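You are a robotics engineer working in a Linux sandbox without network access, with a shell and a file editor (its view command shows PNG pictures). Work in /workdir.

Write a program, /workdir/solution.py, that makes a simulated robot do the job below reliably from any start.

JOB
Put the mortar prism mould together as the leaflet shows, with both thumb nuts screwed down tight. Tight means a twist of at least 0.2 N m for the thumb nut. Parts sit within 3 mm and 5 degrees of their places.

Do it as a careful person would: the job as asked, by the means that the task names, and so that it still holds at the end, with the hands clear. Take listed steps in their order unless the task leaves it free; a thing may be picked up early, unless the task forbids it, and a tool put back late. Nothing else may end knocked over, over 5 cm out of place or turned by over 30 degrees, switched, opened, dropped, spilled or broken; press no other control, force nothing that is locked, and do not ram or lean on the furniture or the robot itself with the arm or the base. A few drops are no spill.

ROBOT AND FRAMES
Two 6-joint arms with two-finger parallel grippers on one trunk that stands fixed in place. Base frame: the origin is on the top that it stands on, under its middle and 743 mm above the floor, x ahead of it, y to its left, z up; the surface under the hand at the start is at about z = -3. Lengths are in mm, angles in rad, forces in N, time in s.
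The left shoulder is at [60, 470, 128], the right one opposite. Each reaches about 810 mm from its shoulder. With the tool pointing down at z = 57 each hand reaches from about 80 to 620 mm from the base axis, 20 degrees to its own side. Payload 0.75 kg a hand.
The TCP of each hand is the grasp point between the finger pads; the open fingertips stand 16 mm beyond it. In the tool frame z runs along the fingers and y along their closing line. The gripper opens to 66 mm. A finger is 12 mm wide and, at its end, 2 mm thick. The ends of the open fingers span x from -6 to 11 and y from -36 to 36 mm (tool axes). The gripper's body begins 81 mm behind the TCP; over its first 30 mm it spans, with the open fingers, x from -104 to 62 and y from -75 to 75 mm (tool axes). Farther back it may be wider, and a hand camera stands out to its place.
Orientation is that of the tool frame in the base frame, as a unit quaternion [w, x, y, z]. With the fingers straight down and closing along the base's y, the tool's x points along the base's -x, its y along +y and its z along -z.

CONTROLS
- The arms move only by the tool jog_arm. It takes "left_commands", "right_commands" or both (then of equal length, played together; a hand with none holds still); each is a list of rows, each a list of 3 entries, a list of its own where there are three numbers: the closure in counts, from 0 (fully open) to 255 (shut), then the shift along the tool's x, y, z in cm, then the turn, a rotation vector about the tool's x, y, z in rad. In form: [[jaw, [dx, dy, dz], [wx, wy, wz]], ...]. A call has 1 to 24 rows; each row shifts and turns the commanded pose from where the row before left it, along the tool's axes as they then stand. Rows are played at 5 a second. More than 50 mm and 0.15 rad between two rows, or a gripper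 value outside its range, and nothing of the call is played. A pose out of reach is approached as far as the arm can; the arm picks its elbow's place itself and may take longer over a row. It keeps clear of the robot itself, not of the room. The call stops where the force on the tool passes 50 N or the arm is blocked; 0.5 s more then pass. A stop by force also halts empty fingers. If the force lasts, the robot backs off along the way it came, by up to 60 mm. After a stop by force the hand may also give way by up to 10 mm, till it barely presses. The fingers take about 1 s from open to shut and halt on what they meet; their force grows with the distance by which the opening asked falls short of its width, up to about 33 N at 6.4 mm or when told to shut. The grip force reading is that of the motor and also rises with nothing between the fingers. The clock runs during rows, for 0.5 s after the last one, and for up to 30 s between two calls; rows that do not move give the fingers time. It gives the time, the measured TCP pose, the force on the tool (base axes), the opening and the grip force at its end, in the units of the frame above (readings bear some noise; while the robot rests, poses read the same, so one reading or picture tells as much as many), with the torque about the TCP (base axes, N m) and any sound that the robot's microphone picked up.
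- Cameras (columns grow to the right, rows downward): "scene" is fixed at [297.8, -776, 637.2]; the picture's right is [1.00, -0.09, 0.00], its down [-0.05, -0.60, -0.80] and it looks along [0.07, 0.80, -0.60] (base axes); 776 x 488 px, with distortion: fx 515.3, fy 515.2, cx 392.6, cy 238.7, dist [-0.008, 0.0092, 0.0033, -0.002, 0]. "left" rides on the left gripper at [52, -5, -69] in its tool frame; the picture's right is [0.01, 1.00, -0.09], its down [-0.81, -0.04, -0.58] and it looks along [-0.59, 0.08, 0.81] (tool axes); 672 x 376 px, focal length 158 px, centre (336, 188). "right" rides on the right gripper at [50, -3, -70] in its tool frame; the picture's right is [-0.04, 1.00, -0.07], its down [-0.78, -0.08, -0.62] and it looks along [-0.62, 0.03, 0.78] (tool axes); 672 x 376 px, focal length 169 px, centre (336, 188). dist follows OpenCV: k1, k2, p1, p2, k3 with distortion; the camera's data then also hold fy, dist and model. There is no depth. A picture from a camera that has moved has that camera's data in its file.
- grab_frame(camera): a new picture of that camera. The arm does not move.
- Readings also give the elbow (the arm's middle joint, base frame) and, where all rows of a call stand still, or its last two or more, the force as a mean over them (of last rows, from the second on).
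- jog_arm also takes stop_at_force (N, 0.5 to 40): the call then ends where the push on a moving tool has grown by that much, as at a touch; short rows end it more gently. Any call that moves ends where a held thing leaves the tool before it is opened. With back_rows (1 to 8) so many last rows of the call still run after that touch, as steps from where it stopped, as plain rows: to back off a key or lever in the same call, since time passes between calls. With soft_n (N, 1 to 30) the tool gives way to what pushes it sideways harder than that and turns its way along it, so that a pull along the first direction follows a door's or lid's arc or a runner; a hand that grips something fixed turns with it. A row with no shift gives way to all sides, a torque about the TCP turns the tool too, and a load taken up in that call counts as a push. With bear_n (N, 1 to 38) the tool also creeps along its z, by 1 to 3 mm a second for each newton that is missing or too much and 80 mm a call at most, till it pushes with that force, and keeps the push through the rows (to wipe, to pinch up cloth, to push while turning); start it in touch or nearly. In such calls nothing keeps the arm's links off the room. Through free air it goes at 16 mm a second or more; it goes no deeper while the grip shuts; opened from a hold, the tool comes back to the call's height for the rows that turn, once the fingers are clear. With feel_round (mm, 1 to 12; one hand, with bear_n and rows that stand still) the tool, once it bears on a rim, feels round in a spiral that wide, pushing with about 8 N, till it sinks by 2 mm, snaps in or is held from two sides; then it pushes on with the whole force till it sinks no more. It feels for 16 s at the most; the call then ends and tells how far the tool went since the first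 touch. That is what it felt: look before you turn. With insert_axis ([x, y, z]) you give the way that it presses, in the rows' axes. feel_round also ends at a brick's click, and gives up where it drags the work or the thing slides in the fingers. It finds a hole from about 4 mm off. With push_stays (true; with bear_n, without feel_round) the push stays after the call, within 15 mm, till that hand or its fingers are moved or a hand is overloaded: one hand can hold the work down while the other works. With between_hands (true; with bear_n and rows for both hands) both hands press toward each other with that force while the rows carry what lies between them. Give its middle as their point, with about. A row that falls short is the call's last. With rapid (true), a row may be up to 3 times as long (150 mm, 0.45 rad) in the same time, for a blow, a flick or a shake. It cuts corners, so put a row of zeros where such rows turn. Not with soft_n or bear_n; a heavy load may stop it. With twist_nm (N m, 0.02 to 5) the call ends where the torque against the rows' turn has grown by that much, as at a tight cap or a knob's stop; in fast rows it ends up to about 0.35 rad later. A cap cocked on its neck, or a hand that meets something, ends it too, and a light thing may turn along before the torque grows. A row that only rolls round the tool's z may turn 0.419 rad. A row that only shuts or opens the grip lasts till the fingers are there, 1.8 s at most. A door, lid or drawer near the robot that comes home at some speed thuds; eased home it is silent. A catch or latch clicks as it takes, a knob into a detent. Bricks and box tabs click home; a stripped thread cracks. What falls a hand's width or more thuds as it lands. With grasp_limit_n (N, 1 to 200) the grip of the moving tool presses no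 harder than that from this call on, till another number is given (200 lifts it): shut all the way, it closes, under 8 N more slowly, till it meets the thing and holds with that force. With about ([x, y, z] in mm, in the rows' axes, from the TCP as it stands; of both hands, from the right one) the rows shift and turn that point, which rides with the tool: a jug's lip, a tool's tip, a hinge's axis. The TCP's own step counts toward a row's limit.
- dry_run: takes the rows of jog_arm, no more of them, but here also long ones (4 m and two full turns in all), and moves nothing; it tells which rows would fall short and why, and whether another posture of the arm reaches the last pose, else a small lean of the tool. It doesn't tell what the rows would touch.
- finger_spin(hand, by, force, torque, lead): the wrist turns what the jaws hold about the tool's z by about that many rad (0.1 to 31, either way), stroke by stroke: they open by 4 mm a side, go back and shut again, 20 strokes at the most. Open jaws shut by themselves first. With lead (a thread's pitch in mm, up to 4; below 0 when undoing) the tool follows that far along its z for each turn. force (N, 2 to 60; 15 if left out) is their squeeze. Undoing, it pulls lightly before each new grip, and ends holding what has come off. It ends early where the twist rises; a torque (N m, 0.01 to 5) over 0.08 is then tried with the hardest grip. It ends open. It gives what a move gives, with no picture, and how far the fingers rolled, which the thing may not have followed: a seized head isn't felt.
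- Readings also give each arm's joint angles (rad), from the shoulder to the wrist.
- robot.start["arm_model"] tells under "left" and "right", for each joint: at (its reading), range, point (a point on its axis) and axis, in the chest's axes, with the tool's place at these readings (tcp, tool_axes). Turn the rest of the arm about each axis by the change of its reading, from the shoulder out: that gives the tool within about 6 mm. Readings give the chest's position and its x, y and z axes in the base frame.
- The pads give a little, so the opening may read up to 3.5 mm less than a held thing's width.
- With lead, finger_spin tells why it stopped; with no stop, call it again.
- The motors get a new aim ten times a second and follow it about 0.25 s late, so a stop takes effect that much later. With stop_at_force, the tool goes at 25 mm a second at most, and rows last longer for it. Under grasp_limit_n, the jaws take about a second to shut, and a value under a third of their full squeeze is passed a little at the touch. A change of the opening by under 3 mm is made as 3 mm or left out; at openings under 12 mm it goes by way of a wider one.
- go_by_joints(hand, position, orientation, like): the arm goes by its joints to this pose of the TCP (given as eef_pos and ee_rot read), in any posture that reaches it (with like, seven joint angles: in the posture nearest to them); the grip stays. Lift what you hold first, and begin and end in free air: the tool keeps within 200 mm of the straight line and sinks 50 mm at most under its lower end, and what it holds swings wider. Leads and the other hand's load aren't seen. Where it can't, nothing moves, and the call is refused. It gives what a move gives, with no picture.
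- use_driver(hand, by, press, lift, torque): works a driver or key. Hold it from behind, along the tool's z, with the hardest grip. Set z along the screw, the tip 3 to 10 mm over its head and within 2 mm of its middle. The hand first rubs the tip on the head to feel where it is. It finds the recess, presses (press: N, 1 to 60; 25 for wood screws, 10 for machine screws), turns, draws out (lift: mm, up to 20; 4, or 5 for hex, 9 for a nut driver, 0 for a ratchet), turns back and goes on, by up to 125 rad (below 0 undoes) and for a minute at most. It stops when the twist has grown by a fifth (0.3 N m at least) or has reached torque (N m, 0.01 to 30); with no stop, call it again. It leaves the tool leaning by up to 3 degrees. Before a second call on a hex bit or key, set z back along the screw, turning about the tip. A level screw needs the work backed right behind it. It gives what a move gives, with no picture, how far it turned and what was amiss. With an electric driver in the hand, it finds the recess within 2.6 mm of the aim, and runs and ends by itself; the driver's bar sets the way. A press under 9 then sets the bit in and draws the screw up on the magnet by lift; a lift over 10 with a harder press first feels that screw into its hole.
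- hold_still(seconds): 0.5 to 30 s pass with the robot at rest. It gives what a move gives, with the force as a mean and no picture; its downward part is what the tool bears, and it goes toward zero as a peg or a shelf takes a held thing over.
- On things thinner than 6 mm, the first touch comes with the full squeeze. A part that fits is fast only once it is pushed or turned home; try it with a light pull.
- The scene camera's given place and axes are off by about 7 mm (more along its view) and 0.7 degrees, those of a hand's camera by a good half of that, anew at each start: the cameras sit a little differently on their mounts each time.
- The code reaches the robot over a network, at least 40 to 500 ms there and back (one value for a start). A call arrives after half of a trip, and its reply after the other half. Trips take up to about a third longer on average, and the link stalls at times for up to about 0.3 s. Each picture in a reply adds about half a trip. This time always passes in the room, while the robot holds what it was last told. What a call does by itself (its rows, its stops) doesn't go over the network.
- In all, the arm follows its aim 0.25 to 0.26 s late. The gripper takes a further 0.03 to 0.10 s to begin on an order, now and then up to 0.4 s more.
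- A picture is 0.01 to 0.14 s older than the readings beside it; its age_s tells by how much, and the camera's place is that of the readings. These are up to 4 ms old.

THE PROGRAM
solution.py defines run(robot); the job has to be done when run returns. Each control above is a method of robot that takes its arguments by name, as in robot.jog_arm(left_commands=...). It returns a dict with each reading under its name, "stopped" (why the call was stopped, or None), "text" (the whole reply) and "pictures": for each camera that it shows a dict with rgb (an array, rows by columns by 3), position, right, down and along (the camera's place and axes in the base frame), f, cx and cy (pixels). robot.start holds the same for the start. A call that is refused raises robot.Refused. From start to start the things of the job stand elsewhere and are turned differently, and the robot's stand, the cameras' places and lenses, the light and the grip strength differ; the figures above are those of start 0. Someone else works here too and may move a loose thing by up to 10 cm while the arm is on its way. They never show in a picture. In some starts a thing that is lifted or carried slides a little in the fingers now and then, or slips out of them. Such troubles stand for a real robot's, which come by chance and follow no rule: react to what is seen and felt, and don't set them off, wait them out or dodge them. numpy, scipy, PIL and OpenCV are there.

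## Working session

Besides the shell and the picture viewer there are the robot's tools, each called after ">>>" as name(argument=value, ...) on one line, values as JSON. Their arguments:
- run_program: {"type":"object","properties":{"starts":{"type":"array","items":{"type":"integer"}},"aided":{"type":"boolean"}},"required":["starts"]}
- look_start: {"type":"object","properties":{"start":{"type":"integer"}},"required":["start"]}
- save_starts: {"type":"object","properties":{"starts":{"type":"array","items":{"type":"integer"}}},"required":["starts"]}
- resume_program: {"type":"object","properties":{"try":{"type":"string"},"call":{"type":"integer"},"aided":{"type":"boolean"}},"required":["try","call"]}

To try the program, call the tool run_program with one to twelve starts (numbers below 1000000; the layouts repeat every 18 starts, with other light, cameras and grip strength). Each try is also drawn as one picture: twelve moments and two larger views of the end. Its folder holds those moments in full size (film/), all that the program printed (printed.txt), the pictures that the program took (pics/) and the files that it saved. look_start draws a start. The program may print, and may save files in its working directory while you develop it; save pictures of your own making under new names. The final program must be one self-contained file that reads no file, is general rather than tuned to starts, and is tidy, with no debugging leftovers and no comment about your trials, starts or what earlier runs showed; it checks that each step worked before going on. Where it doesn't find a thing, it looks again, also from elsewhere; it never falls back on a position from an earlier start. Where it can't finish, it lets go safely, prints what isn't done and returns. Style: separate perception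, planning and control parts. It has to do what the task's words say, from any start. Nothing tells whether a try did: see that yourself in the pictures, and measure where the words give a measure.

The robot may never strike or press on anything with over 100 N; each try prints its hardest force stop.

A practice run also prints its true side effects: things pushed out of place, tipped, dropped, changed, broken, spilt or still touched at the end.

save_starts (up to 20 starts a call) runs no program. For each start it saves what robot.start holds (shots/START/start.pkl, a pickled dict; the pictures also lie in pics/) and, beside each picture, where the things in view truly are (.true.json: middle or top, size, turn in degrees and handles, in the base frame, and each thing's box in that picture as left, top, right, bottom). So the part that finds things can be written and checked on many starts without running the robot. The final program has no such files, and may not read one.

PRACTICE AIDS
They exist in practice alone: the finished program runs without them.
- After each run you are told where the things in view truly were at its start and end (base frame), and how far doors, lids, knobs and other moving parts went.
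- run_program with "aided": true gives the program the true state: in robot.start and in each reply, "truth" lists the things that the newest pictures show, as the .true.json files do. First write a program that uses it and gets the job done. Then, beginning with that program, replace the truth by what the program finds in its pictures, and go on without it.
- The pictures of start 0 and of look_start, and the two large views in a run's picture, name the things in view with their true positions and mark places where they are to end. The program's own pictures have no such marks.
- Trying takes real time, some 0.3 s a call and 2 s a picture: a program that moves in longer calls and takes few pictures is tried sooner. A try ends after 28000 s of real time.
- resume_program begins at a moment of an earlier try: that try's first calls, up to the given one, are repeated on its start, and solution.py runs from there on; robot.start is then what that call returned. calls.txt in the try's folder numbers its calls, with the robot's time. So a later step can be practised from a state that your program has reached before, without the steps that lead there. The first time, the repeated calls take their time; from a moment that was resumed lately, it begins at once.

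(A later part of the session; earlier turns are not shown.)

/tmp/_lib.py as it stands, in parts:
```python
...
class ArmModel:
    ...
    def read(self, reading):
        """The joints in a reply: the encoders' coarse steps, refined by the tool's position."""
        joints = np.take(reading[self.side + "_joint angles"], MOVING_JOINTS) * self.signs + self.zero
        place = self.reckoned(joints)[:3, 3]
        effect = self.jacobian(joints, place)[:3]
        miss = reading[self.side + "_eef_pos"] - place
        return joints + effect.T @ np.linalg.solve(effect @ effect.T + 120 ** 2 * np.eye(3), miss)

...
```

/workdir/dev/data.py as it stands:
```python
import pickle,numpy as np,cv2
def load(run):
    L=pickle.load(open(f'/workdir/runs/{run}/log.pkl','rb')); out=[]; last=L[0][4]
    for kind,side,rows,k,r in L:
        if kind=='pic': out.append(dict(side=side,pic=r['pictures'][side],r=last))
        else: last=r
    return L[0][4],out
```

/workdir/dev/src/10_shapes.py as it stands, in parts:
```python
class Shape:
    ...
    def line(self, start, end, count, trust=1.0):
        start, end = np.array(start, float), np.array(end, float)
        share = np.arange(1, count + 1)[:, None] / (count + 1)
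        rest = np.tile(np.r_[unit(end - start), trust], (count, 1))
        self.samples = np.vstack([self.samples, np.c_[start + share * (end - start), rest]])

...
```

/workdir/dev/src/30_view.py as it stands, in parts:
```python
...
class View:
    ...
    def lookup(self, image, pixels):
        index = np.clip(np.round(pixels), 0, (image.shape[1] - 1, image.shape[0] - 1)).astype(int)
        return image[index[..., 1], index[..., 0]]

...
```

```bash
cd /workdir/dev; cat src/00_head.py src/10_shapes.py
```

```text
"""Assemble the mortar prism mould: two end plates, two thumb nuts, four dividers.

The file has five parts: geometry and models, perception, planning, control, and the job.
Lengths are in mm and angles in rad; poses are 4 x 4 matrices in the robot's base frame.
"""
import itertools
import math

import cv2
import numpy as np
from scipy.spatial.transform import Rotation

DEG = math.pi / 180
UP = np.array([0.0, 0.0, 1.0])


class Trouble(Exception):
    """A step did not work as it should."""


# ======================================================================================
# Geometry and models
# ======================================================================================

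def pose(rotation=np.eye(3), position=(0, 0, 0)):
    matrix = np.eye(4)
    matrix[:3, :3] = rotation
    matrix[:3, 3] = position
    return matrix


def shift(x=0.0, y=0.0, z=0.0):
    return pose(position=(x, y, z))


def turn(x=0.0, y=0.0, z=0.0):
    """The pose of a rotation vector."""
    return pose(cv2.Rodrigues(np.array([x, y, z], float))[0])


def twist(six):
    """The pose of a shift and a rotation vector."""
    return pose(cv2.Rodrigues(np.array(six[3:], float))[0], six[:3])


def inverse(matrix):
    return np.linalg.inv(matrix)


def carry(matrix, points):
    return np.asarray(points, float) @ matrix[:3, :3].T + matrix[:3, 3]


def rotation_vector(matrix):
    return Rotation.from_matrix(matrix[:3, :3]).as_rotvec()


def difference(goal, now):
    """Shift and rotation vector, in base axes, that lead from one pose to another."""
    return np.r_[goal[:3, 3] - now[:3, 3], rotation_vector(goal[:3, :3] @ now[:3, :3].T)]


def between(start, end, share):
    step = difference(end, start) * share
    return pose(turn(*step[3:])[:3, :3] @ start[:3, :3], start[:3, 3] + step[:3])


def norm(vector):
    return float(np.linalg.norm(vector))


def unit(vector):
    return np.asarray(vector, float) / max(norm(vector), 1e-9)


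def heading(vector):
    return math.atan2(vector[1], vector[0])


def lean(matrix):
    """Angle between a pose's z axis and the vertical."""
    return math.acos(np.clip(matrix[2, 2], -1, 1))


class Shape:
    """A body made of boxes and upright cylinders, with sample points on its sharp edges."""

    def __init__(self, brass=False):
        self.brass = brass                   # known by its colour's outline, not by all its edges
        self.boxes = []                      # (low corner, high corner)
        self.cylinders = []                  # (x, y, radius, bottom, top)
        self.flanks = []                     # (radius, heights) on the outline of a round body
        self.samples = np.zeros((0, 7))      # point, direction of the edge, trust

    def line(self, start, end, count, trust=1.0):
        start, end = np.array(start, float), np.array(end, float)
        share = np.arange(1, count + 1)[:, None] / (count + 1)
        rest = np.tile(np.r_[unit(end - start), trust], (count, 1))
        self.samples = np.vstack([self.samples, np.c_[start + share * (end - start), rest]])

    def rectangle(self, x, y, z, counts, trust=1.0):
        for side in (-1, 1):
            self.line((-x, side * y, z), (x, side * y, z), counts[0], trust)
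            self.line((side * x, -y, z), (side * x, y, z), counts[1], trust)

    def circle(self, x, y, z, radius, count, trust=1.0):
        angle = (np.arange(count) + 0.5) * 2 * math.pi / count
        cos, sin, one = np.cos(angle), np.sin(angle), np.ones(count)
        ring = np.c_[x + radius * cos, y + radius * sin, z * one, -sin, cos, 0 * one, trust * one]
        self.samples = np.vstack([self.samples, ring])

    def edges(self, eye):
        """The edge samples, with those of the outline that round bodies show to this eye."""
        rows = [self.samples]
        for radius, heights in self.flanks:
            spread = math.acos(min(1.0, radius / max(norm(eye[:2]), 1e-6)))
            for angle in (heading(eye) - spread, heading(eye) + spread):
                x, y = radius * math.cos(angle), radius * math.sin(angle)
                rows.append([(x, y, z, 0, 0, 1, 1) for z in heights])
        return np.vstack(rows)

    def hides(self, points, eye, margin):
        """Which points the body, grown by the margin, hides from the eye."""
        ray = eye - points
        ray[np.abs(ray) < 1e-9] = 1e-9
        hidden = np.zeros(len(points), bool)
        for low, high in self.boxes:
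            a, b = (np.subtract(low, margin) - points) / ray, (np.add(high, margin) - points) / ray
            hidden |= np.minimum(a, b).max(1).clip(0) < np.maximum(a, b).min(1).clip(None, 1)
        for x, y, radius, bottom, top in self.cylinders:
            offset = points[:, :2] - (x, y)
            square = (ray[:, :2] ** 2).sum(1)
            middle = -(offset * ray[:, :2]).sum(1) / square
            half = np.sqrt((middle ** 2 - ((offset ** 2).sum(1) - (radius + margin) ** 2) / square).clip(0))
            a, b = (bottom - margin - points[:, 2]) / ray[:, 2], (top + margin - points[:, 2]) / ray[:, 2]
            hidden |= (np.maximum(middle - half, np.minimum(a, b)).clip(0)
                       < np.minimum(middle + half, np.maximum(a, b)).clip(None, 1))
        return hidden

    def distance(self, points):
        """Distance of each point from the body, below zero inside it."""
        excesses = [np.maximum(low - points, points - high) for low, high in self.boxes]
        for x, y, radius, bottom, top in self.cylinders:
            excesses.append(np.c_[np.hypot(points[:, 0] - x, points[:, 1] - y) - radius,
                                  np.maximum(bottom - points[:, 2], points[:, 2] - top)])
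        return np.min([np.linalg.norm(e.clip(0), axis=1) + e.max(1).clip(None, 0) for e in excesses], 0)


# The kit's proportions, for walls 40 high. Its true scale is measured.
WALL_HEIGHT = 40.0
BASE_X, BASE_Y, BASE_THICKNESS = 140.0, 95.0, 12.0
STUD_X, STUD_TOP, PIN_Y = 111.9, 18.3, 24.1
WALL_INNER, GROOVE_FLOOR, WALL_OUTER, WALL_Y = -31.05, -27.65, -20.1, 86.0
FOOT_END, FOOT_Y, FOOT_TOP = 13.8, 33.0, 5.0
GROOVES = (-75.3, -25.1, 25.1, 75.3)
DIVIDER_X, DIVIDER_Y = 82.5, 4.8
NUT_TOP, HEAD_BOTTOM, FLANGE_TOP = 51.5, 37.5, 4.0
HEAD_RADIUS, SHAFT_RADIUS, FLANGE_RADIUS = 13.5, 7.0, 10.0


def base_shape():
    """Origin: the middle of the top face; x runs from stud to stud."""
    shape = Shape()
    shape.boxes.append(((-BASE_X, -BASE_Y, -BASE_THICKNESS), (BASE_X, BASE_Y, 0)))
    shape.rectangle(BASE_X, BASE_Y, 0, (60, 40))
    shape.rectangle(BASE_X, BASE_Y, -BASE_THICKNESS, (30, 20), 0.1)
    for x in (-STUD_X, STUD_X):
        shape.cylinders.append((x, 0, 3, 0, STUD_TOP))
        shape.circle(x, 0, STUD_TOP, 3, 12)
        for y in (-PIN_Y, PIN_Y):
            shape.circle(x, y, 8, 1.5, 6)
    return shape


def plate_shape():
    """Origin: the lower end of the stud hole; x points from the wall to the foot."""
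    shape = Shape()
    shape.boxes += [((GROOVE_FLOOR, -WALL_Y, 0), (WALL_OUTER, WALL_Y, WALL_HEIGHT)),
                    ((GROOVE_FLOOR, -FOOT_Y, 0), (FOOT_END, FOOT_Y, FOOT_TOP))]
    marks = [-WALL_Y] + [y + side * 6.7 for y in GROOVES for side in (-1, 1)] + [WALL_Y]
    for start, end in zip(marks[::2], marks[1::2]):
        shape.boxes.append(((WALL_INNER, start, 0), (WALL_OUTER, end, WALL_HEIGHT)))
        shape.line((WALL_INNER, start, WALL_HEIGHT), (WALL_INNER, end, WALL_HEIGHT), int(end - start) // 3)
        shape.line((WALL_INNER, start, 0), (WALL_INNER, end, 0), int(end - start) // 8, 0.1)
    for y in GROOVES:
        shape.line((GROOVE_FLOOR, y - 6.7, WALL_HEIGHT), (GROOVE_FLOOR, y + 6.7, WALL_HEIGHT), 3)
        for side in (-1, 1):
            shape.line((WALL_INNER, y + side * 6.7, WALL_HEIGHT), (GROOVE_FLOOR, y + side * 6.7, WALL_HEIGHT), 2)
            shape.line((WALL_INNER, y + side * 5.4, 0), (WALL_INNER, y + side * 5.4, 35), 4, 0.5)
    for side in (-1, 1):
        shape.line((WALL_INNER, side * WALL_Y, WALL_HEIGHT), (WALL_OUTER, side * WALL_Y, WALL_HEIGHT), 4)
        for x in (WALL_INNER, WALL_OUTER):
            shape.line((x, side * WALL_Y, 0), (x, side * WALL_Y, WALL_HEIGHT), 6, 0.5)
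        shape.line((WALL_OUTER, side * FOOT_Y, 0), (WALL_OUTER, side * WALL_Y, 0), 6, 0.1)
        shape.line((WALL_OUTER, side * FOOT_Y, FOOT_TOP), (FOOT_END, side * FOOT_Y, FOOT_TOP), 10)
        shape.circle(0, side * PIN_Y, FOOT_TOP, 3.4, 12)
    shape.circle(0, 0, FOOT_TOP, 4.5, 14)
    shape.line((WALL_OUTER, -WALL_Y, WALL_HEIGHT), (WALL_OUTER, WALL_Y, WALL_HEIGHT), 44)
    shape.line((WALL_OUTER, -FOOT_Y, FOOT_TOP), (WALL_OUTER, FOOT_Y, FOOT_TOP), 10, 0.5)
    shape.line((FOOT_END, -FOOT_Y, FOOT_TOP), (FOOT_END, FOOT_Y, FOOT_TOP), 18)
    return shape


def divider_shape():
    """Origin: the middle of the lower edge; x runs along it."""
    shape = Shape()
    shape.boxes.append(((-DIVIDER_X, -DIVIDER_Y, 0), (DIVIDER_X, DIVIDER_Y, WALL_HEIGHT)))
    shape.rectangle(DIVIDER_X, DIVIDER_Y, WALL_HEIGHT, (40, 7))
    shape.rectangle(DIVIDER_X, DIVIDER_Y, 0, (10, 2), 0.1)
    for x, y in itertools.product((-DIVIDER_X, DIVIDER_X), (-DIVIDER_Y, DIVIDER_Y)):
        shape.line((x, y, 0), (x, y, WALL_HEIGHT), 8, 0.5)
    return shape


def nut_shape():
    """Origin: the mouth of the bore; z points to the knurled head."""
    shape = Shape(brass=True)
    for radius, bottom, top, count in ((FLANGE_RADIUS, 0, FLANGE_TOP, 2),
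                                       (SHAFT_RADIUS, FLANGE_TOP, HEAD_BOTTOM, 14),
                                       (HEAD_RADIUS, HEAD_BOTTOM, NUT_TOP, 6)):
        shape.cylinders.append((0, 0, radius, bottom, top))
        shape.flanks.append((radius, np.linspace(bottom, top, count + 2)[1:-1]))
        if radius > SHAFT_RADIUS:
            shape.circle(0, 0, bottom, radius, int(2.4 * radius))
            shape.circle(0, 0, top, radius, int(2.4 * radius))
    return shape


def finger_corners(opening, side):
    """A finger's outline as its camera sees it: knee, tip (three corners) and heel, in the tool frame."""
    corners = np.array([(19.67, 23.34, -35), (9.7, 1.67, 14.5), (9.7, 0, 14.5), (0.1, -0.1, 14.25), (-24.06, 6.63, -52)])
    return (corners + (0, opening / 2, 0)) * (1, side, 1)


def fingers_shape(opening):
    shape = Shape()
    for side in (-1, 1):
        knee, outer, front, back, heel = finger_corners(opening, side)
        shape.line(knee, outer, 25)
        shape.line(front, back, 6)
        shape.line(back, heel, 25)
    return shape


SHAPES = {"base": base_shape(), "end plate": plate_shape(), "divider": divider_shape(), "thumb nut": nut_shape()}
```

```bash
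cd /workdir/dev; cat src/20_model.py
```

```text
class Unknown:
    """Numbers that are fitted to the pictures, with what is expected of them beforehand."""

    def __init__(self, spread, expected=0.0):
        self.spread = np.array(spread, float, ndmin=1)
        self.expected = np.zeros(len(self.spread)) + expected
        self.value = self.expected.copy()


def pose_spread(across, height, tilt, yaw):
    return np.array([across, across, height, tilt, tilt, yaw])


MOVING_JOINTS = [0, 1, 3, 4, 5, 6]


class ArmModel:
    """One arm's kinematics, with the errors that lie between its readings and the truth.

    The joints are waist, shoulder, elbow, forearm roll, wrist pitch and wrist roll. Both arms
    count them the same way round, from the arm stretched straight up.
    """

    def __init__(self, start, side):
        data = start["arm_model"][side]
        points = np.array(data["point"]) + start["chest position"]
        self.side = side
        self.shoulder, elbow, wrist = points[[1, 3, 5]]
        tool = pose(Rotation.from_matrix(np.transpose(data["tool_axes"])).as_matrix(), start[side + "_eef_pos"])
        self.lengths = (norm(elbow - self.shoulder), norm(wrist - elbow), norm(tool[:3, 3] - wrist))
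        mirror = np.sign(data["axis"][0][2])
        ahead, _, above = carry(turn(z=-mirror * data["at"][0]), elbow - self.shoulder)
        self.signs = np.array([mirror, 1, 1, mirror, 1, mirror])
        self.zero = (math.atan2(ahead, above) - data["at"][1]) * np.array([0, 1, -1, 0, 0, 0])
        self.limits = np.take(data["range"], MOVING_JOINTS, 0) + self.zero[:, None]
        self.given_mount = inverse(tool) @ camera_pose(start["pictures"][side])
        self.mount_error = Unknown([4, 4, 9, 0.4 * DEG, 0.4 * DEG, 0.4 * DEG])
        self.joint_error = Unknown(np.array([1.5, 1.5, 1.5, 3, 3, 4]) * DEG)
        self.sag = Unknown([0.01, 0.01, 0.01])
        self.stand_error = Unknown([1.5, 1.5, 1.5, 0.2 * DEG, 0.2 * DEG, 0.01 * DEG])
        self.drift = None
        self.forget_drift()

    def forget_drift(self):
        """The drift is the error left at one place and load; it is fitted anew at each."""
        self.drift = Unknown(pose_spread(1.2, 1.5, 0.35 * DEG, 0.35 * DEG))

    def unknowns(self):
        return [self.mount_error, self.joint_error, self.sag, self.stand_error]

    def mount(self):
        return self.given_mount @ twist(self.mount_error.value)

    def chain(self, joints):
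        """The tool's pose as the robot reckons it, and each joint's axis and place."""
        rotation, place, axes, places = np.eye(3), self.shoulder, [], []
        upper, fore, hand = self.lengths
        for angle, axis, length in zip(joints, (2, 1, 1, 2, 1, 2), (0, upper, fore, 0, hand, 0)):
            cos, sin = math.cos(angle), math.sin(angle)
            axes.append(rotation[:, axis])
            places.append(place)
            rotation = rotation @ (((cos, -sin, 0), (sin, cos, 0), (0, 0, 1)) if axis == 2
                                   else ((cos, 0, sin), (0, 1, 0), (-sin, 0, cos)))
            place = place + length * rotation[:, 2]
        return pose(rotation, place), np.array(axes), np.array(places)

    def reckoned(self, joints):
        return self.chain(joints)[0]

    def jacobian(self, joints, point):
        _, axes, places = self.chain(joints)
        return np.vstack([np.cross(axes, point - places).T, axes.T])

    def solve(self, tool):
        """The joints for a reckoned pose; beyond reach, those of the stretched arm."""
        upper, fore, hand = self.lengths
        x, y, z = tool[:3, 3] - hand * tool[:3, 2] - self.shoulder
        elbow = math.acos(max(-1, min(1, (x * x + y * y + z * z - upper ** 2 - fore ** 2) / (2 * upper * fore))))
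        shoulder = math.atan2(math.hypot(x, y), z) - math.atan2(fore * math.sin(elbow), upper + fore * math.cos(elbow))
        waist = math.atan2(y, x)
        rest = (turn(z=waist) @ turn(y=shoulder + elbow)).T @ tool
        return np.array([waist, shoulder, elbow, math.atan2(rest[1, 2], rest[0, 2]),
                         math.atan2(math.hypot(rest[0, 2], rest[1, 2]), rest[2, 2]),
                         math.atan2(rest[2, 1], -rest[2, 0])])

    def read(self, reading):
        """The joints in a reply: the encoders' coarse steps, refined by the tool's position."""
        joints = np.take(reading[self.side + "_joint angles"], MOVING_JOINTS) * self.signs + self.zero
        place = self.reckoned(joints)[:3, 3]
        effect = self.jacobian(joints, place)[:3]
        miss = reading[self.side + "_eef_pos"] - place
        return joints + effect.T @ np.linalg.solve(effect @ effect.T + 120 ** 2 * np.eye(3), miss)

    def bend(self, joints):
        """How far the true joints lie from their readings."""
        _, axes, places = self.chain(joints)
        levers = np.cross(places[5] - places[[1, 2, 4]], -UP) / self.lengths[0]
        bend = self.joint_error.value.copy()
        bend[[1, 2, 4]] += self.sag.value * (levers * axes[[1, 2, 4]]).sum(1)
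        return bend

    def tool(self, joints, drift=None):
        """Where the tool truly is at these readings."""
        return (twist(self.stand_error.value) @ self.reckoned(joints + self.bend(joints))
                @ twist((drift or self.drift).value))

    def joints_for(self, tool):
        """The readings at which the tool truly has this pose."""
        true = self.solve(inverse(twist(self.stand_error.value)) @ tool @ inverse(twist(self.drift.value)))
        return true - self.bend(true - self.joint_error.value)

    def leeway(self, joints):
        """How far a posture is from the joints' stops, a stretched elbow and a straight wrist."""
        return min((joints - self.limits[:, 0]).min(), (self.limits[:, 1] - joints).min(),
                   joints[2] - 0.25, joints[4] - 0.3)


class Part:
    """A thing of the kit. Its pose counts from its parent: the bench, the base, or a hand that holds it."""

    def __init__(self, name, scale, parent, local, spread, shape=None):
        self.name, self.scale, self.shape = name, scale, shape or SHAPES[name]
        self.parent = self.anchor = self.error = None
        self.place(parent, local, spread)

    def place(self, parent, local, spread):
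        self.parent, self.anchor, self.error = parent, local, Unknown(spread)

    @property
    def size(self):
        return self.scale.value[0]

    @property
    def held(self):
        return isinstance(self.parent, ArmModel)

    def local(self):
        return self.anchor @ twist(self.error.value)

    def pose(self):
        """In the base frame, or in the tool frame while it is held."""
        return self.local() if self.held else self.parent.pose() @ self.local()

    def matrix(self):
        """Like pose, for points of the unscaled shape."""
        return self.pose() * (self.size, self.size, self.size, 1)

    def unknowns(self):
        return [self.error, self.scale] + ([] if self.held else self.parent.unknowns())


class Bench:
    def __init__(self):
        self.height = Unknown(6.0, -3.0)

    def pose(self):
        return shift(z=self.height.value[0])

    def unknowns(self):
        return [self.height]
```

```bash
cd /workdir/dev; cat src/30_view.py
```

```text
# ======================================================================================
# Perception
# ======================================================================================

GAMMA = 2.2


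def camera_pose(picture):
    axes = np.column_stack([picture["right"], picture["down"], picture["along"]])
    return pose(Rotation.from_matrix(axes).as_matrix(), picture["position"])


def edge_field(image, floor, blur):
    """Per pixel, how clearly an edge runs there (0 to 1), as a vector at twice its normal's angle."""
    gx, gy = cv2.Sobel(image, -1, 1, 0) / 8, cv2.Sobel(image, -1, 0, 1) / 8
    xx, yy, xy = (gx * gx).sum(2), (gy * gy).sum(2), (gx * gy).sum(2)
    return cv2.GaussianBlur(np.dstack([xx - yy, 2 * xy]) / (xx + yy + floor)[..., None], (0, 0), blur)


def fall_field(image, floor, blur):
    """Per pixel, how clearly the value falls there (0 to 1), as a vector down the slope."""
    fall = -np.dstack([cv2.Sobel(image, -1, 1, 0), cv2.Sobel(image, -1, 0, 1)]) / 8
    square = (fall ** 2).sum(2, keepdims=True)
    return cv2.GaussianBlur(fall * np.sqrt(square) / (square + floor), (0, 0), blur)


def doubled(normals):
    return np.stack([normals[..., 0] ** 2 - normals[..., 1] ** 2, 2 * normals.prod(-1)], -1)


class View:
    """A picture of a hand camera, with the arm's readings at that time."""

    def __init__(self, model, picture, opening):
        self.model, self.rgb, self.opening = model, picture["rgb"], opening
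        self.focal, self.centre = picture["f"], np.array([picture["cx"], picture["cy"]]) - 0.5
        self.joints = model.solve(camera_pose(picture) @ inverse(model.given_mount))
        self.drift = model.drift
        self.wobble = Unknown(pose_spread(0.25, 0.25, 0.1 * DEG, 0.1 * DEG))
        self.light = cv2.GaussianBlur((self.rgb.astype(np.float32) / 255) ** GAMMA, (0, 0), 0.6)
        logs = np.log(cv2.GaussianBlur(self.rgb.astype(np.float32), (0, 0), 0.6) + 15)
        self.brass = logs[..., 1] - logs[..., 2]     # highest on the nuts, whatever the shading
        self.clear = None
        self.mask_fingers()

    def mask_fingers(self):
        """Mark the pixels that show the room rather than the hand."""
        height, width = self.rgb.shape[:2]
        hand = np.zeros((height, width), np.uint8)
        for side in (-1, 1):
            corners = self.project(carry(self.frames()[1], finger_corners(self.opening, side)))
            knee, heel = corners[0], corners[-1]
            outline = np.vstack([corners, heel + (0, height), (knee[0] + side * width, 2 * height),
                                 knee + (side * width, -0.05 * width)])
            cv2.fillPoly(hand, [outline.round().astype(np.int32)], 1)
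        hand[[0, -1]] = hand[:, [0, -1]] = 1
        self.clear = cv2.dilate(hand, np.ones((5, 5), np.uint8)) == 0

    def unknowns(self):
        return self.model.unknowns() + [self.drift, self.wobble]

    def tool(self):
        return self.model.tool(self.joints, self.drift) @ twist(self.wobble.value)

    def frames(self):
        """The matrices that lead into the camera's frame: from the base frame, and from the tool frame."""
        mount = self.model.mount()
        return inverse(np.array([self.tool() @ mount, mount]))

    def project(self, points):
        return points[..., :2] / np.maximum(points[..., 2:], 1) * self.focal + self.centre

    def lookup(self, image, pixels):
        index = np.clip(np.round(pixels), 0, (image.shape[1] - 1, image.shape[0] - 1)).astype(int)
        return image[index[..., 1], index[..., 0]]

    def field(self, brass):
        field = fall_field(self.brass, 1e-3, 1.5) if brass else edge_field(255 * self.light ** (1 / GAMMA), 40, 1.5)
        return field * self.clear[..., None]

    def visible_edges(self, part, others=()):
        """The part's edge samples in sight: their points, pixels, normals in the picture and trust."""
        frames = self.frames()
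        matrix = frames[int(part.held)] @ part.matrix()
        eye = inverse(matrix)[:3, 3]
        samples = part.shape.edges(eye)
        seen = carry(matrix, samples[:, :3])
        pixels = self.project(seen)
        keep = self.lookup(self.clear, pixels) & (seen[:, 2] > 20) & ~part.shape.hides(samples[:, :3], eye, -0.03)
        for other in others:
            if other is not part and keep.any() and (not other.held or other.parent is self.model):
                back = inverse(frames[int(other.held)] @ other.matrix())
                keep[keep] = ~other.shape.hides(carry(back, 0.98 * seen[keep]), back[:3, 3], 1.0)
        along = self.project(carry(matrix, samples[keep, :3] + 0.1 * samples[keep, 3:6])) - pixels[keep]
        normals = along[:, ::-1] * (1, -1) / (np.linalg.norm(along, axis=1, keepdims=True) + 1e-12)
        edges = samples[keep, :3], pixels[keep], normals, samples[keep, 6]
        if not part.shape.brass:
            return edges
        inside, outside = (part.shape.hides(carry(inverse(matrix), 3 * seen[keep] + step * normals @ np.eye(2, 3)), eye, 0)
                           for step in (-3, 3))
        normals[outside] *= -1
        return tuple(values[inside != outside] for values in edges)

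    def find_edges(self, pixels, normals, reach, brass=False):
        """Look for an edge along each normal; gives its offset and how clear it is (0 to 1)."""
        steps = np.arange(-reach - 1, reach + 1.01, 0.5)
        line = pixels[:, None] + steps[:, None] * normals[:, None]
        aside = 0.8 * normals[:, None, ::-1] * (1, -1)
        profile = sum(cv2.remap(self.brass if brass else self.light, (line + k * aside).astype(np.float32), None,
                                cv2.INTER_CUBIC, borderMode=cv2.BORDER_REPLICATE) for k in (-1, 0, 1)) / 3
        fall = profile[:, :-2] - profile[:, 2:]
        slope = fall.clip(0) if brass else np.linalg.norm(fall, axis=2)
        gain = 330 if brass else 255 / GAMMA * profile[:, 2:-2].mean(2).clip(0.004) ** (1 / GAMMA - 1)
        before, here, after, steps = slope[:, :-2], slope[:, 1:-1], slope[:, 2:], steps[2:-2]
        contrast = gain * here * (here >= before) & (here > after) & self.lookup(self.clear, line[:, 2:-2])
        best = (contrast / (contrast + 15) * np.exp(-0.5 * (steps / (0.6 * reach)) ** 2)).argmax(1)
        before, here, after, contrast = (a[np.arange(len(best)), best] for a in (before, here, after, contrast))
        peak = (0.25 * (before - after) / np.minimum(before - 2 * here + after, -1e-9)).clip(-0.3, 0.3)
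        return steps[best] + peak, contrast ** 2 / (contrast ** 2 + 100)


def agreement(views, part, others=(), within=0.8):
    """The share of a part's edges in sight that the pictures show where they should be."""
    found, count = 0.0, 10.0
    for view in views:
        _, pixels, normals, trust = view.visible_edges(part, others)
        if len(pixels):
            offsets, clearness = view.find_edges(pixels, normals, 2.5, part.shape.brass)
            found += (trust * clearness * (np.abs(offsets) < within)).sum()
            count += trust.sum()
    return found / count


def slopes(function, unknowns, columns):
    """A function's value and its slopes by those of its unknowns that have columns, per unit of spread."""
    value, used, rates = function(), [], []
    for unknown in dict.fromkeys(unknowns):
        for index, column in enumerate(columns.get(unknown, ())):
            kept = unknown.value[index]
            unknown.value[index] += 1e-3 * unknown.spread[index]
            rates.append((function() - value) / 1e-3)
            unknown.value[index] = kept
            used.append(column)
    return value, used, np.reshape(rates, (len(used),) + value.shape)


def fit(sightings, unknowns, others=(), reaches=(4, 3, 2, 2, 1.5)):
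    """Adjust the unknowns till the parts' edges lie on those in the pictures.

    Sightings are pairs of a view and a part; the others may hide them. Each reach is one round
    of looking for edges that many pixels off. Gives the unknowns' covariance.
    """
    ends = np.cumsum([len(unknown.value) for unknown in unknowns])
    columns = {unknown: range(end - len(unknown.value), end) for unknown, end in zip(unknowns, ends)}
    for reach in reaches:
        cameras = {view: slopes(view.frames, view.unknowns(), columns) for view in {s[0] for s in sightings}}
        bodies = {part: slopes(part.matrix, part.unknowns(), columns) for part in {s[1] for s in sightings}}
        blocks = []
        for view, part in sightings:
            points, pixels, normals, trust = view.visible_edges(part, others)
            if len(points) < 4:
                continue
            offsets, clearness = view.find_edges(pixels, normals, reach, part.shape.brass)
            (frames, view_columns, frame_rates), (body, part_columns, body_rates) = cameras[view], bodies[part]
            frame = frames[int(part.held)]
            seen = carry(frame @ body, points)
            pull = np.c_[normals, -(normals * seen[:, :2]).sum(1) / seen[:, 2]] * view.focal / seen[:, 2:]
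            by_entry = (pull[:, :, None] * np.c_[points, np.ones(len(points))][:, None]).reshape(-1, 12)
            rates = np.concatenate([frame_rates[:, int(part.held)] @ body, frame @ body_rates])
            blocks.append((view_columns + part_columns, by_entry @ rates[:, :3].reshape(-1, 12).T,
                           offsets, trust * clearness / 0.5 ** 2))
        strain = np.concatenate([(u.value - u.expected) / u.spread for u in unknowns])
        step = np.zeros(ends[-1])
        for width in (0.8, 0.4, 0.3, 0.3):
            normal, right = np.eye(ends[-1]), -strain
            for used, rows, offsets, weights in blocks:
                weights = weights / (1 + ((offsets - rows @ step[used]) / (width * reach)) ** 2) ** 2
                normal[np.ix_(used, used)] += (rows.T * weights) @ rows
                right[used] += rows.T @ (weights * offsets)
            step = np.linalg.solve(normal, right)
        for unknown in unknowns:
            unknown.value += step[columns[unknown]] * unknown.spread
    spread = np.concatenate([unknown.spread for unknown in unknowns])
    return inverse(normal) * np.outer(spread, spread)


def best_shift(view, parts, others, radius):
    """The shift in pixels at which the parts' edges best match the picture's."""
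    _, pixels, normals, trust = map(np.concatenate, zip(*(view.visible_edges(part, others) for part in parts)))
    brass = parts[0].shape.brass
    field, wanted = view.field(brass), (normals if brass else doubled(normals)) * trust[:, None]
    shifts = np.array(list(itertools.product(np.arange(-radius, radius + 1, 2), repeat=2)))
    return shifts[(view.lookup(field, pixels + shifts[:, None]) * wanted).sum((1, 2)).argmax()]


def best_of(unknowns, guesses, improve, judge):
    """Improve each guess at the first unknown and keep the outcome that is judged best; gives its mark."""
    start, outcomes = [unknown.value.copy() for unknown in unknowns], []
    for guess in guesses:
        for unknown, value in zip(unknowns, [guess] + start[1:]):
            unknown.value = np.array(value, float)
        improve()
        outcomes.append((judge(), [unknown.value for unknown in unknowns]))
    mark, values = max(outcomes, key=lambda outcome: outcome[0])
    for unknown, value in zip(unknowns, values):
        unknown.value = value
    return mark


def fit_mount(model, pictures, opening):
    """Find the camera's place on the hand from its fingers, which stay sharp in a blend of pictures."""
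    blend = dict(pictures[0], rgb=np.mean([picture["rgb"] for picture in pictures], 0))
    view = View(model, blend, opening)
    view.clear[3:-3, 3:-3] = True
    fingers = Part("fingers", Unknown(1, 1), model, np.eye(4), np.ones(6), fingers_shape(opening))
    best_of([model.mount_error], itertools.product((-5, 0, 5), (-5, 0, 5), (-20, -10, 0, 10, 20), [0], [0], [0]),
            lambda: fit([(view, fingers)], [model.mount_error], (), (14, 10, 8, 5, 3, 2)),
            lambda: agreement([view], fingers, within=0.4))
    return view, fingers
```

```bash
cd /workdir/dev; cat src/60_control.py; cat devhooks.py lib.py build.sh
```

```text
# ======================================================================================
# Control
# ======================================================================================

FULL_OPENING = 66.0


class Dropped(Trouble):
    """The part is no longer between the fingers."""


class Arm:
    """Moves one arm.

    Its joints are soft and stick, so their aims lead the readings by an amount that is found by
    feedback. Waist, shoulder and elbow stick most; the wrist makes up for their sideways error.
    """

    def __init__(self, robot, side):
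        self.robot, self.side = robot, side
        self.model = ArmModel(robot.start, side)
        self.reading = robot.start
        self.aim = self.joints()
        self.wrist_lead = np.zeros(3)
        self.following = np.full(3, 0.5)     # the share of its last steps that each big joint made
        self.jaw = 0
        self.load = None

    def joints(self):
        return self.model.read(self.reading)

    def tool(self):
        return self.model.tool(self.joints())

    def opening(self):
        return self.reading[self.side + "_gripper_width"]

    def picture(self):
        return self.robot.grab_frame(camera=self.side)["pictures"][self.side]

    def look(self):
        return View(self.model, self.picture(), self.opening())

    def play(self, aims, **options):
        """Send the aim through these postures, one row each, or more rows where they lie far apart."""
        rows = []
        for aim in aims:
            for count in itertools.count(1):
                poses = [self.model.reckoned(joints) for joints in np.linspace(self.aim, aim, count + 1)]
                steps = [inverse(a) @ b for a, b in zip(poses, poses[1:])]
                if all(norm(s[:3, 3]) < 45 and norm(rotation_vector(s)) < 0.145 for s in steps):
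                    break
            rows += [[self.jaw, (s[:3, 3] / 10).tolist(), rotation_vector(s).tolist()] for s in steps]
            self.aim = np.array(aim)
        for first in range(0, len(rows), 24):
            self.reading = self.robot.jog_arm(**{self.side + "_commands": rows[first:first + 24]}, **options)
            if self.reading["stopped"]:
                self.aim = self.joints()
                break
        if self.load and self.opening() < 2.5:
            raise Dropped(f"the {self.load.name} slipped out of the {self.side} hand")
        if self.reading["stopped"]:
            raise Trouble(f"the {self.side} arm was stopped: {self.reading['stopped']}")

    def set_opening(self, opening, rows=1):
        self.jaw = round(255 * (1 - min(opening, FULL_OPENING) / FULL_OPENING))
        self.play([self.aim] * rows)

    def swing(self, joints, pace=40.0):
        """Go to a posture by the joints' shortest way, at about that many mm a row."""
        count = math.ceil(norm((joints - self.aim) * (550, 450, 350, 250, 250, 290)) / pace)
        share = (1 - np.cos(np.linspace(0, math.pi, count + 3)[1:])) / 2
        self.play(self.aim + share[:, None] * (joints - self.aim))
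        self.wrist_lead = (self.aim - self.joints())[3:]

    def slide(self, goal, pace=15.0):
        """Take the tool to a pose along a straight line, at about that many mm a row."""
        start, lead = self.tool(), self.aim - self.joints()
        gap = difference(goal, start)
        count = math.ceil(max(norm(gap[:3]), 200 * norm(gap[3:]), 1) / pace)
        path = [self.model.joints_for(between(start, goal, (k + 1) / count)) for k in range(count)]
        if min(self.model.leeway(joints) for joints in path) < -0.15:
            raise Trouble(f"the {self.side} arm can't reach there")
        self.play(np.add(path, lead))
        self.wrist_lead = (self.aim - self.joints())[3:]

    def nudge(self, miss, point, rise=0.0, stir=0.0):
        """One step of feedback that makes up for the miss at a point, and goes up or down by the rise.

        With stir, the wrist also takes the point round a circle that wide and twists a little.
        """
        before = self.joints()
        effect = self.model.jacobian(before, point)
        sideways = effect[[0, 1, 5]]
        correction, travel = np.linalg.solve(effect, np.c_[miss, (0, 0, rise, 0, 0, 0)]).T[:, :3]
        slack = np.array([0.003, 0.002, 0.003])
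        step = travel + 0.7 * (correction - correction.clip(-slack, slack))
        expected = self.following * step
        wrist = before[3:] + np.linalg.solve(sideways[:, 3:], miss[[0, 1, 5]] - sideways[:, :3] @ expected)
        aim = np.r_[self.aim[:3] + step, wrist + self.wrist_lead]
        angle = np.arange(14 if stir else 0) * math.pi / 5
        circle = stir * np.array([np.cos(angle), np.sin(angle), 0.012 * np.sin(1.5 * angle)])
        self.play([aim + np.r_[0, 0, 0, turns] for turns in np.linalg.solve(sideways[:, 3:], circle).T] + [aim])
        after = self.joints()
        self.wrist_lead += (0.8, 0.45, 0.9) * (wrist - after[3:])
        made = ((after - before)[:3] * step + 1e-6 * self.following) / (step ** 2 + 1e-6)
        self.following += 0.6 * (made.clip(0, 1) - self.following)

    def miss(self, goal, frame):
        """How far a frame that rides with the tool is from its goal, and where it is."""
        now = self.tool() @ frame
        return difference(goal, now), now[:3, 3]

    def settle(self, goal, frame=np.eye(4), across=0.8, height=1.5, tries=12):
        """Nudge till the frame lies at its goal. Tells whether it got there."""
        for _ in range(tries):
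            miss, point = self.miss(goal, frame)
            if (np.abs(miss) < pose_spread(across, height, 1.2 * DEG, 0.7 * DEG * across)).all():
                return True
            rise, miss[2] = miss[2] * (abs(miss[2]) > 0.7 * height), 0
            self.nudge(miss, point, rise + 0.5 * np.sign(rise))
        return False

    def lift(self, height, frame=np.eye(4)):
        """Go straight up out of a seat, without dragging on it while the joints take the load."""
        goal = shift(z=height) @ self.tool() @ frame
        self.following[:] = 0
        for _ in range(25):
            miss, point = self.miss(goal, frame)
            if miss[2] < 0:
                return
            miss[2] = 0
            self.nudge(miss, point, 5.0)
        raise Trouble(f"the {self.side} hand doesn't come up")

    def insert(self, seat, frame, entry, stop=0.0):
        """Lower a frame into its seat, or down to the stop height over it. Gives the height left.

        It waits to be in line before the height of the entry, and stirs gently where it hangs.
        """
        behind, stirs, waits = 0.0, 0, 0
        for _ in range(70):
            miss, point = self.miss(seat, frame)
            height, miss[2] = -miss[2], 0
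            if height < stop or (height < 2.8 and behind > 5) or stirs > 9:
                break
            off = norm(miss[:2]) + 50 * abs(miss[5])
            step = min(8.0, max(2.0, 0.5 * (height - entry - 3))) if height > entry - 3 else 3.5
            stir = 0.0
            if entry < height < entry + 2 + 2 * off and off > 0.9 + 0.05 * waits:
                step, waits = 0.0, waits + 1
            elif behind > 5:
                stirs += 1
                step, stir = 1.0, 0.9 + 0.25 * stirs
            say('     ins h %.1f' % height, fmt(miss), 'behind %.1f step %.1f stir %.1f' % (behind, step, stir), self.following, (self.aim - self.joints()) * 1e3, self.reading[self.side + '_ft_force'])  # DEV
            self.nudge(miss, point, -step, stir)
            sunk = height + self.miss(seat, frame)[0][2]
            behind = max(0.0, behind + step - sunk)
            stirs *= sunk < 2.5
        return -self.miss(seat, frame)[0][2]


# ---- development only ----
import pickle, time, builtins
np.set_printoptions(suppress=True, linewidth=200, precision=2)
_out = open('out.txt', 'w')
def say(*a):
    builtins.print(*a, file=_out, flush=True)
def fmt(six):
    return '[' + ' '.join('%.1f' % v for v in six[:3]) + ' | ' + ' '.join('%.2f' % (v / DEG) for v in six[3:]) + ']'
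def six(T): return np.r_[T[:3, 3], rotation_vector(T)]
def draw(view, parts, name=None, z=2):
    im = cv2.resize(np.ascontiguousarray(view.rgb[:, :, ::-1]).astype(np.uint8), None, fx=z, fy=z, interpolation=cv2.INTER_CUBIC)
    for part in parts:
        if part.held and part.parent is not view.model: continue
        _, px, n, tr = view.visible_edges(part, parts)
        if not len(px): continue
        o, c = view.find_edges(px, n, 2.5, part.shape.brass)
        for u, ok in zip(px, (abs(o) < .8) & (c > .3)):
            cv2.circle(im, tuple((((u + .5) * z - .5) * 16).round().astype(int)), 12, (0, 255, 0) if ok else (0, 0, 255), -1, cv2.LINE_AA, 4)
    if name: cv2.imwrite(name + '.jpg', im, [cv2.IMWRITE_JPEG_QUALITY, 90])
    return im
class Spy:
    def __init__(s, robot): s._r = robot; s.start = robot.start; s.Refused = robot.Refused; s.n = 0; s.log = []; s.last = robot.start
    def __getattr__(s, name):
        def call(**k):
            r = getattr(s._r, name)(**k); s.n += 1; s.last = r; s.log.append((name, k, r))
            extra = [l for l in r['text'].split('\n') if not l.startswith(('left_', 'right_', 'chest', 't:', 'taken', 'right joints', 'left joints', 'truth'))]
            if r['stopped'] or extra: say('   #%d' % s.n, name, r['stopped'], extra)
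            return r
        return call
    def dump(s): pickle.dump((s.start, s.log), open('log.pkl', 'wb'))
import glob, pickle, sys, os
_src = ''.join(open(f).read() for f in sorted(glob.glob('/workdir/dev/src/*.py')))
exec(compile(_src, '/tmp/_lib.py', 'exec')); open('/tmp/_lib.py', 'w').write(_src)
np.set_printoptions(suppress=True, linewidth=220, precision=1)
_h = open('/workdir/dev/devhooks.py').read().replace("open('out.txt', 'w')", "sys.stdout"); exec(_h)
def load(run): return pickle.load(open('/workdir/runs/' + run + '/log.pkl', 'rb'))
class Replay:
    Refused = KeyError
    def __init__(s, run): s.start, s.log = load(run); s.n = 0; s.last = s.start
    def __getattr__(s, name):
        def call(**k):
            if name == 'grab_frame':
                while s.log[s.n][0] != name: s.n += 1
            elif s.log[s.n][0] != name: return s.last
            s.last = s.log[s.n][2]; s.n += 1; return s.last
        return call
#!/bin/bash
# usage: build.sh [extra files...]
cd /workdir/dev; cat src/*.py "$@" > ../solution.py; python3 -m py_compile ../solution.py
```

```bash
cd /workdir/dev; cat aided.py exp1.py nut0.py
```

```text
def down(yaw=0.0): return turn(z=yaw) @ turn(y=math.pi)
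FLAT = pose_spread(20, 0.1, 0.05 * DEG, 10 * DEG)
def view_pose(model, target, height, yaw):
    """tool pose whose camera looks at the target"""
    target = np.array(target, float); out = unit((target - model.shoulder) * (1, 1, 0))
    for back in range(0, 400, 10):
        eye = target + height * UP - back * out
        R = turn(*(np.cross(out, UP) * math.atan2(back, height) * .7)) @ down(heading(out) + yaw)
        T = shift(*eye) @ R @ shift(*-model.mount()[:3, 3])
        if model.leeway(model.joints_for(T)) > .15: return T
class Aided:
    def __init__(s, robot, sides):
        s.robot = robot; s.arms = {k: Arm(robot, k) for k in ('left', 'right')}; s.bench = Bench(); s.scale = Unknown(.06, 1); s.parts = []
        T = robot.start['truth']; s.s0 = [t for t in T if t['name'] == 'mould base'][0]['size'][0] / 280; s.scale.value[0] = s.s0
        for t in T:
            P = shift(*t['centre'][:2]) @ turn(z=t['yaw'] * DEG)
            if t['name'] == 'mould base': s.base = Part('base', s.scale, s.bench, P @ shift(z=12 * s.s0), FLAT); s.parts.append(s.base); s.z0 = t['foot_top_z'][0]
            if t['name'] == 'end plate': s.parts.append(Part('end plate', s.scale, s.bench, P @ shift(8.6 * s.s0), FLAT))
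            if t['name'] == 'mould divider': s.parts.append(Part('divider', s.scale, s.bench, P @ shift(z=9 * s.s0), pose_spread(20, 1, .3 * DEG, .1)))
        for k, a in s.arms.items(): s.park(a)
        s.sight = []; s.un = [s.scale, s.bench.height] + [p.error for p in s.parts]
        for k in sides:
            a = s.arms[k]; m = a.model; pics = []
            spots = [(s.base, h, y) for h, y in ((300, 0), (260, -1.6), (180, -.8), (180, .8), (260, 1.6))]
            mine = [p for p in s.parts if p.name == ('divider' if k == 'left' else 'end plate')]
            spots += [(mine[0], 200, 1.2), (mine[0], 180, -.4), (mine[-1], 200, -1.5), (mine[-1], 180, 0.2)]
            for p, h, y in spots:
                a.swing(m.joints_for(view_pose(m, p.pose()[:3, 3], h, y))); pics.append(a.picture())
            s.sight.append(fit_mount(m, pics, a.opening())); say(k, 'mount', fmt(m.mount_error.value), agreement([s.sight[-1][0]], s.sight[-1][1]))
            views = []
            for pic in pics:
                m.forget_drift(); v = View(m, pic, a.opening()); v.drift.spread *= .4; views.append(v)
                if len(views) == 1:
                    gs = []
                    for r in (-6, -3, 0, 3, 6):
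                        m.joint_error.value[:] = 0; m.joint_error.value[5] = r * DEG
                        d = best_shift(v, s.parts, s.parts, 24) / v.focal * .8
                        w = inverse(v.frames()[0])[:3, :3] @ (d[1], -d[0], 0)
                        g = m.joint_error.value.copy(); g[3:] += np.linalg.solve(m.chain(v.joints)[1][3:].T, w); gs.append(g)
                    best_of([m.joint_error], gs, lambda: fit([(v, p) for p in s.parts], [m.joint_error], s.parts, (8, 6, 4, 3, 2)), lambda: sum(agreement([v], p, s.parts) for p in s.parts))
                fit([(v, p) for v in views for p in s.parts], [m.joint_error], s.parts, (6, 4, 3))
            s.sight += [(v, p) for v in views for p in s.parts]; s.un += m.unknowns() + [v.drift for v in views]; m.forget_drift()
            C = fit(s.sight, s.un, s.parts)
            say(k, 'scale', s.scale.value[0], s.s0, C[0, 0] ** .5, 'z', s.bench.height.value, s.z0, 'joint', m.joint_error.value / DEG, 'sag', m.sag.value * 1e3, fmt(m.stand_error.value), fmt(m.mount_error.value))
            for v in views: say('   drift', fmt(v.drift.value), np.array([agreement([v], p, s.parts) for p in s.parts]))
            s.park(a)
    def park(s, a): a.swing(a.model.solve(shift(300, 430 * (1 if a.side == 'left' else -1), 230) @ down()))
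    def truth(s, name):
        r = s.robot.grab_frame(camera='scene')
        return [(t['centre'], t['yaw'], t['tilt']) for t in r['truth'] if t['name'] == name]
def run(robot):
    robot = Spy(robot)
    try: main(robot)
    finally: robot.dump()
def main(robot):
    W = Aided(robot, ['right']); a = W.arms['right']; m = a.model; s = W.scale.value[0]
    for n, plate in enumerate(p for p in W.parts if p.name == 'end plate'):
        seat_l = turn(z=n * math.pi) @ shift(STUD_X * s); seat = W.base.pose() @ seat_l
        opts = []
        for flip in (-1, 1):
            for tilt in (10, 0, 20, -10, 30, -20):
                G = shift(-25.6 * s, 0, 34 * s) @ down(flip * math.pi / 2) @ turn(y=tilt * DEG) @ shift(-3)
                if min(m.leeway(m.joints_for(shift(z=z) @ P @ G)) for P in (plate.pose(), seat) for z in (0, 80)) > .1: opts.append((abs(tilt - 10), flip, tilt, G))
        if not opts: continue
        _, flip, tilt, G = min(opts, key=lambda o: o[:2]); say('grasp', flip, tilt)
        m.forget_drift(); a.set_opening(50)
        for i in range(2):
            a.swing(m.joints_for(shift(z=80) @ plate.pose() @ G)); a.slide(shift(z=40) @ plate.pose() @ G); v = a.look()
            t = min((t for t in robot.last['truth'] if t['name'] == 'end plate'), key=lambda t: norm(t['centre'] - plate.pose()[:3, 3]))
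            P = shift(*t['centre'][:2]) @ turn(z=t['yaw'] * DEG) @ shift(8.6 * s)
            if norm(difference(P, plate.local())[:2]) < 5: break
            say('moved', fmt(difference(P, plate.local()))); plate.place(W.bench, P, FLAT)
        before = plate.pose(); fit([(v, plate)], [plate.error, m.drift, v.wobble], W.parts); say('pre', fmt(difference(plate.pose(), before)), fmt(m.drift.value), agreement([v], plate, W.parts))
        a.slide(plate.pose() @ G); c = robot.n; say(a.settle(plate.pose() @ G), robot.n - c)
        v = a.look(); draw(v, W.parts, f'p{n}_0'); say(W.truth('end plate'))
        a.set_opening(0); say('closed', a.opening(), a.reading['right_finger_force'], fmt(difference(plate.pose() @ G, a.tool())))
        plate.place(m, inverse(G), [.5, 3, 3, 4 * DEG, 1 * DEG, 1 * DEG]); a.load = plate
        goal = shift(z=80) @ a.tool(); c = robot.n; a.lift(8); say('lift0', robot.n - c, fmt(difference(goal, a.tool()))); a.slide(goal); say('lift', fmt(difference(goal, a.tool())), a.reading['right_ft_force'], a.opening())
        v = a.look(); fit([(v, plate)], [plate.error], W.parts, (8, 6, 4, 3, 2, 1.5)); say('inhand', fmt(plate.error.value), agreement([v], plate, W.parts)); draw(v, W.parts, f'p{n}_1')
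        m.forget_drift(); a.swing(m.joints_for(shift(z=85) @ seat @ G), 30); views = []
        for i, z in enumerate((48, 30)):
            goal = shift(z=z) @ seat @ inverse(plate.pose())
            if i == 0: a.slide(goal)
            else: a.insert(seat, plate.pose(), 20, z)
            v = a.look(); views.append(v); fit([(v, plate)], [plate.error], W.parts); fit([(v, W.base) for v in views], [m.drift] + [v.wobble for v in views], W.parts)
            say(z, 'inhand', fmt(plate.error.value), 'drift', fmt(m.drift.value), fmt(v.wobble.value), '%.2f' % agreement([v], W.base, W.parts), 'rel', fmt(six(inverse(seat) @ v.tool() @ plate.pose()))); draw(v, W.parts, f'p{n}_{2+i}')
        c = robot.n; h = a.insert(seat, plate.pose(), 20, -3); say('inserted', h, robot.n - c)
        if h > 10: return
        a.set_opening(25); say(fmt(six(inverse(seat) @ a.tool() @ plate.pose()))); a.load = None; plate.place(W.base, seat_l, pose_spread(2, 2, .03, .03))
        a.slide(shift(z=50) @ a.tool()); a.set_opening(66); m.forget_drift(); v = a.look(); fit([(v, plate), (v, W.base)], [plate.error, m.drift], W.parts); say('seated', fmt(plate.error.value), fmt(m.drift.value), W.truth('end plate')); draw(v, W.parts, f'p{n}_9')
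        a.slide(shift(z=40) @ a.tool())
from lib import *
import data, json
S=[]
for s in range(18):
    T=[t for f in glob.glob(f'/workdir/shots/{s}/pics/*.true.json') for t in (lambda d: d if isinstance(d,list) else d.get('things',d))(json.load(open(f)))]
    sc=[t for t in T if t['name']=='mould base'][0]['size'][0]/280
    S.append(np.concatenate([np.array([t for t in T if t['name']==n][0]['size'])/sc for n in ('thumb nut','mould divider','end plate','mould base')]))
print(np.mean(S,0))
ims=[];keep=[]
for run in ['005_start18','005_start9','005_start7']:
    st,P=data.load(run); sc=[t for t in st['truth'] if t['name']=='mould base'][0]['size'][0]/280
    m=ArmModel(st,'left'); pics=[p['pic'] for p in P if p['side']=='left'][7:]
    fit_mount(m,pics[:12],66.1)
    for pic in pics:
        v=View(m,pic,66.1)
        for t in st['truth']:
            if t['name']=='thumb nut' and norm(v.tool()[:2,3]-t['centre'][:2])<30:
                c=np.array(t['centre']); best=None
                for yaw in np.arange(4)*90+t['yaw']:
                    n=Part('thumb nut',Unknown(1,sc),Bench(),shift(*c)@shift(z=3)@turn(z=yaw*DEG)@turn(y=88*DEG)@shift(z=-25.7*sc),[8,8,8,.2,.2,.001])
                    d=best_shift(v,[n],[],30); F=v.frames()[0]; z=carry(F,c)[2]
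                    n.anchor=shift(*inverse(F)[:3,:3]@np.r_[d*z/v.focal,0])@n.anchor
                    fit([(v,n)],[n.error],(),(8,6,6,4,3,2,2)); a=agreement([v],n)
                    if best is None or a>best[0]: best=(a,n)
                a,n=best; keep.append((v,n,a)); u=v.project(carry(v.frames()[0]@n.matrix(),(0,0,27)))
                im=cv2.getRectSubPix(draw(v,[n],z=3),(260,260),tuple(u*3)); cv2.putText(im,'%.2f'%a,(0,15),0,.5,(0,0,0)); ims.append(im)
ims+= [ims[0]*0]*(-len(ims)%7); cv2.imwrite('/tmp/a.png',np.vstack([np.hstack(ims[i:i+7]) for i in range(0,len(ims),7)]))
pickle.dump(keep,open('/tmp/nuts.pkl','wb'))
for run in range(3):
  G={}
  for v,n,a in keep[14*run:14*run+14]:
    if a<.4: continue
    P,px,nn,tr=v.visible_edges(n); o,c=v.find_edges(px,nn,3,True); M=v.frames()[0]@n.matrix(); z=carry(M,P)[:,2]
    ax=v.project(carry(M,P+(0,0,1)))-px; axial=abs((ax*nn).sum(1))/np.linalg.norm(ax,axis=1)
    for p,oo,cc,zz,al in zip(P,o,c,z,axial):
        if cc>.5 and (al>.8 or al<.1): G.setdefault(('z',round(p[2],1)) if al>.8 else ('r',round(norm(p[:2]),1)),[]).append(oo*zz/v.focal)
  print({k[0]+str(k[1]):round(float(np.median(x)),2) for k,x in sorted(G.items())})
```

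```bash
cd /workdir/dev; python3 - <<'E'
p='src/30_view.py'; s=open(p).read()
s=s.replace("contrast = gain * here * (here >= before) & (here > after) & self.lookup(self.clear, line[:, 2:-2])","contrast = gain * here * ((here >= before) & (here > after) & self.lookup(self.clear, line[:, 2:-2]))")
open(p,'w').write(s)
E
time python3 nut0.py
```

```text
[ 27.2   27.2   51.45 165.08  10.03  40.02  45.01 172.02  40.02 280.   190.11  31.91]
{'r7.0': -0.06, 'r10.0': 0.43, 'r13.5': 0.11, 'z0.0': -0.01, 'z4.0': -0.41, 'z37.5': -0.01, 'z51.5': 0.02}
{'r7.0': -0.08, 'r10.0': 0.15, 'r13.5': 0.08, 'z0.0': 0.0, 'z4.0': 0.01, 'z37.5': -0.01, 'z51.5': 0.0}
{'r7.0': -0.28, 'r10.0': 0.21, 'r13.5': 0.2, 'z0.0': -0.02, 'z4.0': -0.28, 'z37.5': -0.02, 'z51.5': 0.02}
real	0m6.291s
user	0m6.145s
sys	0m0.373s
```

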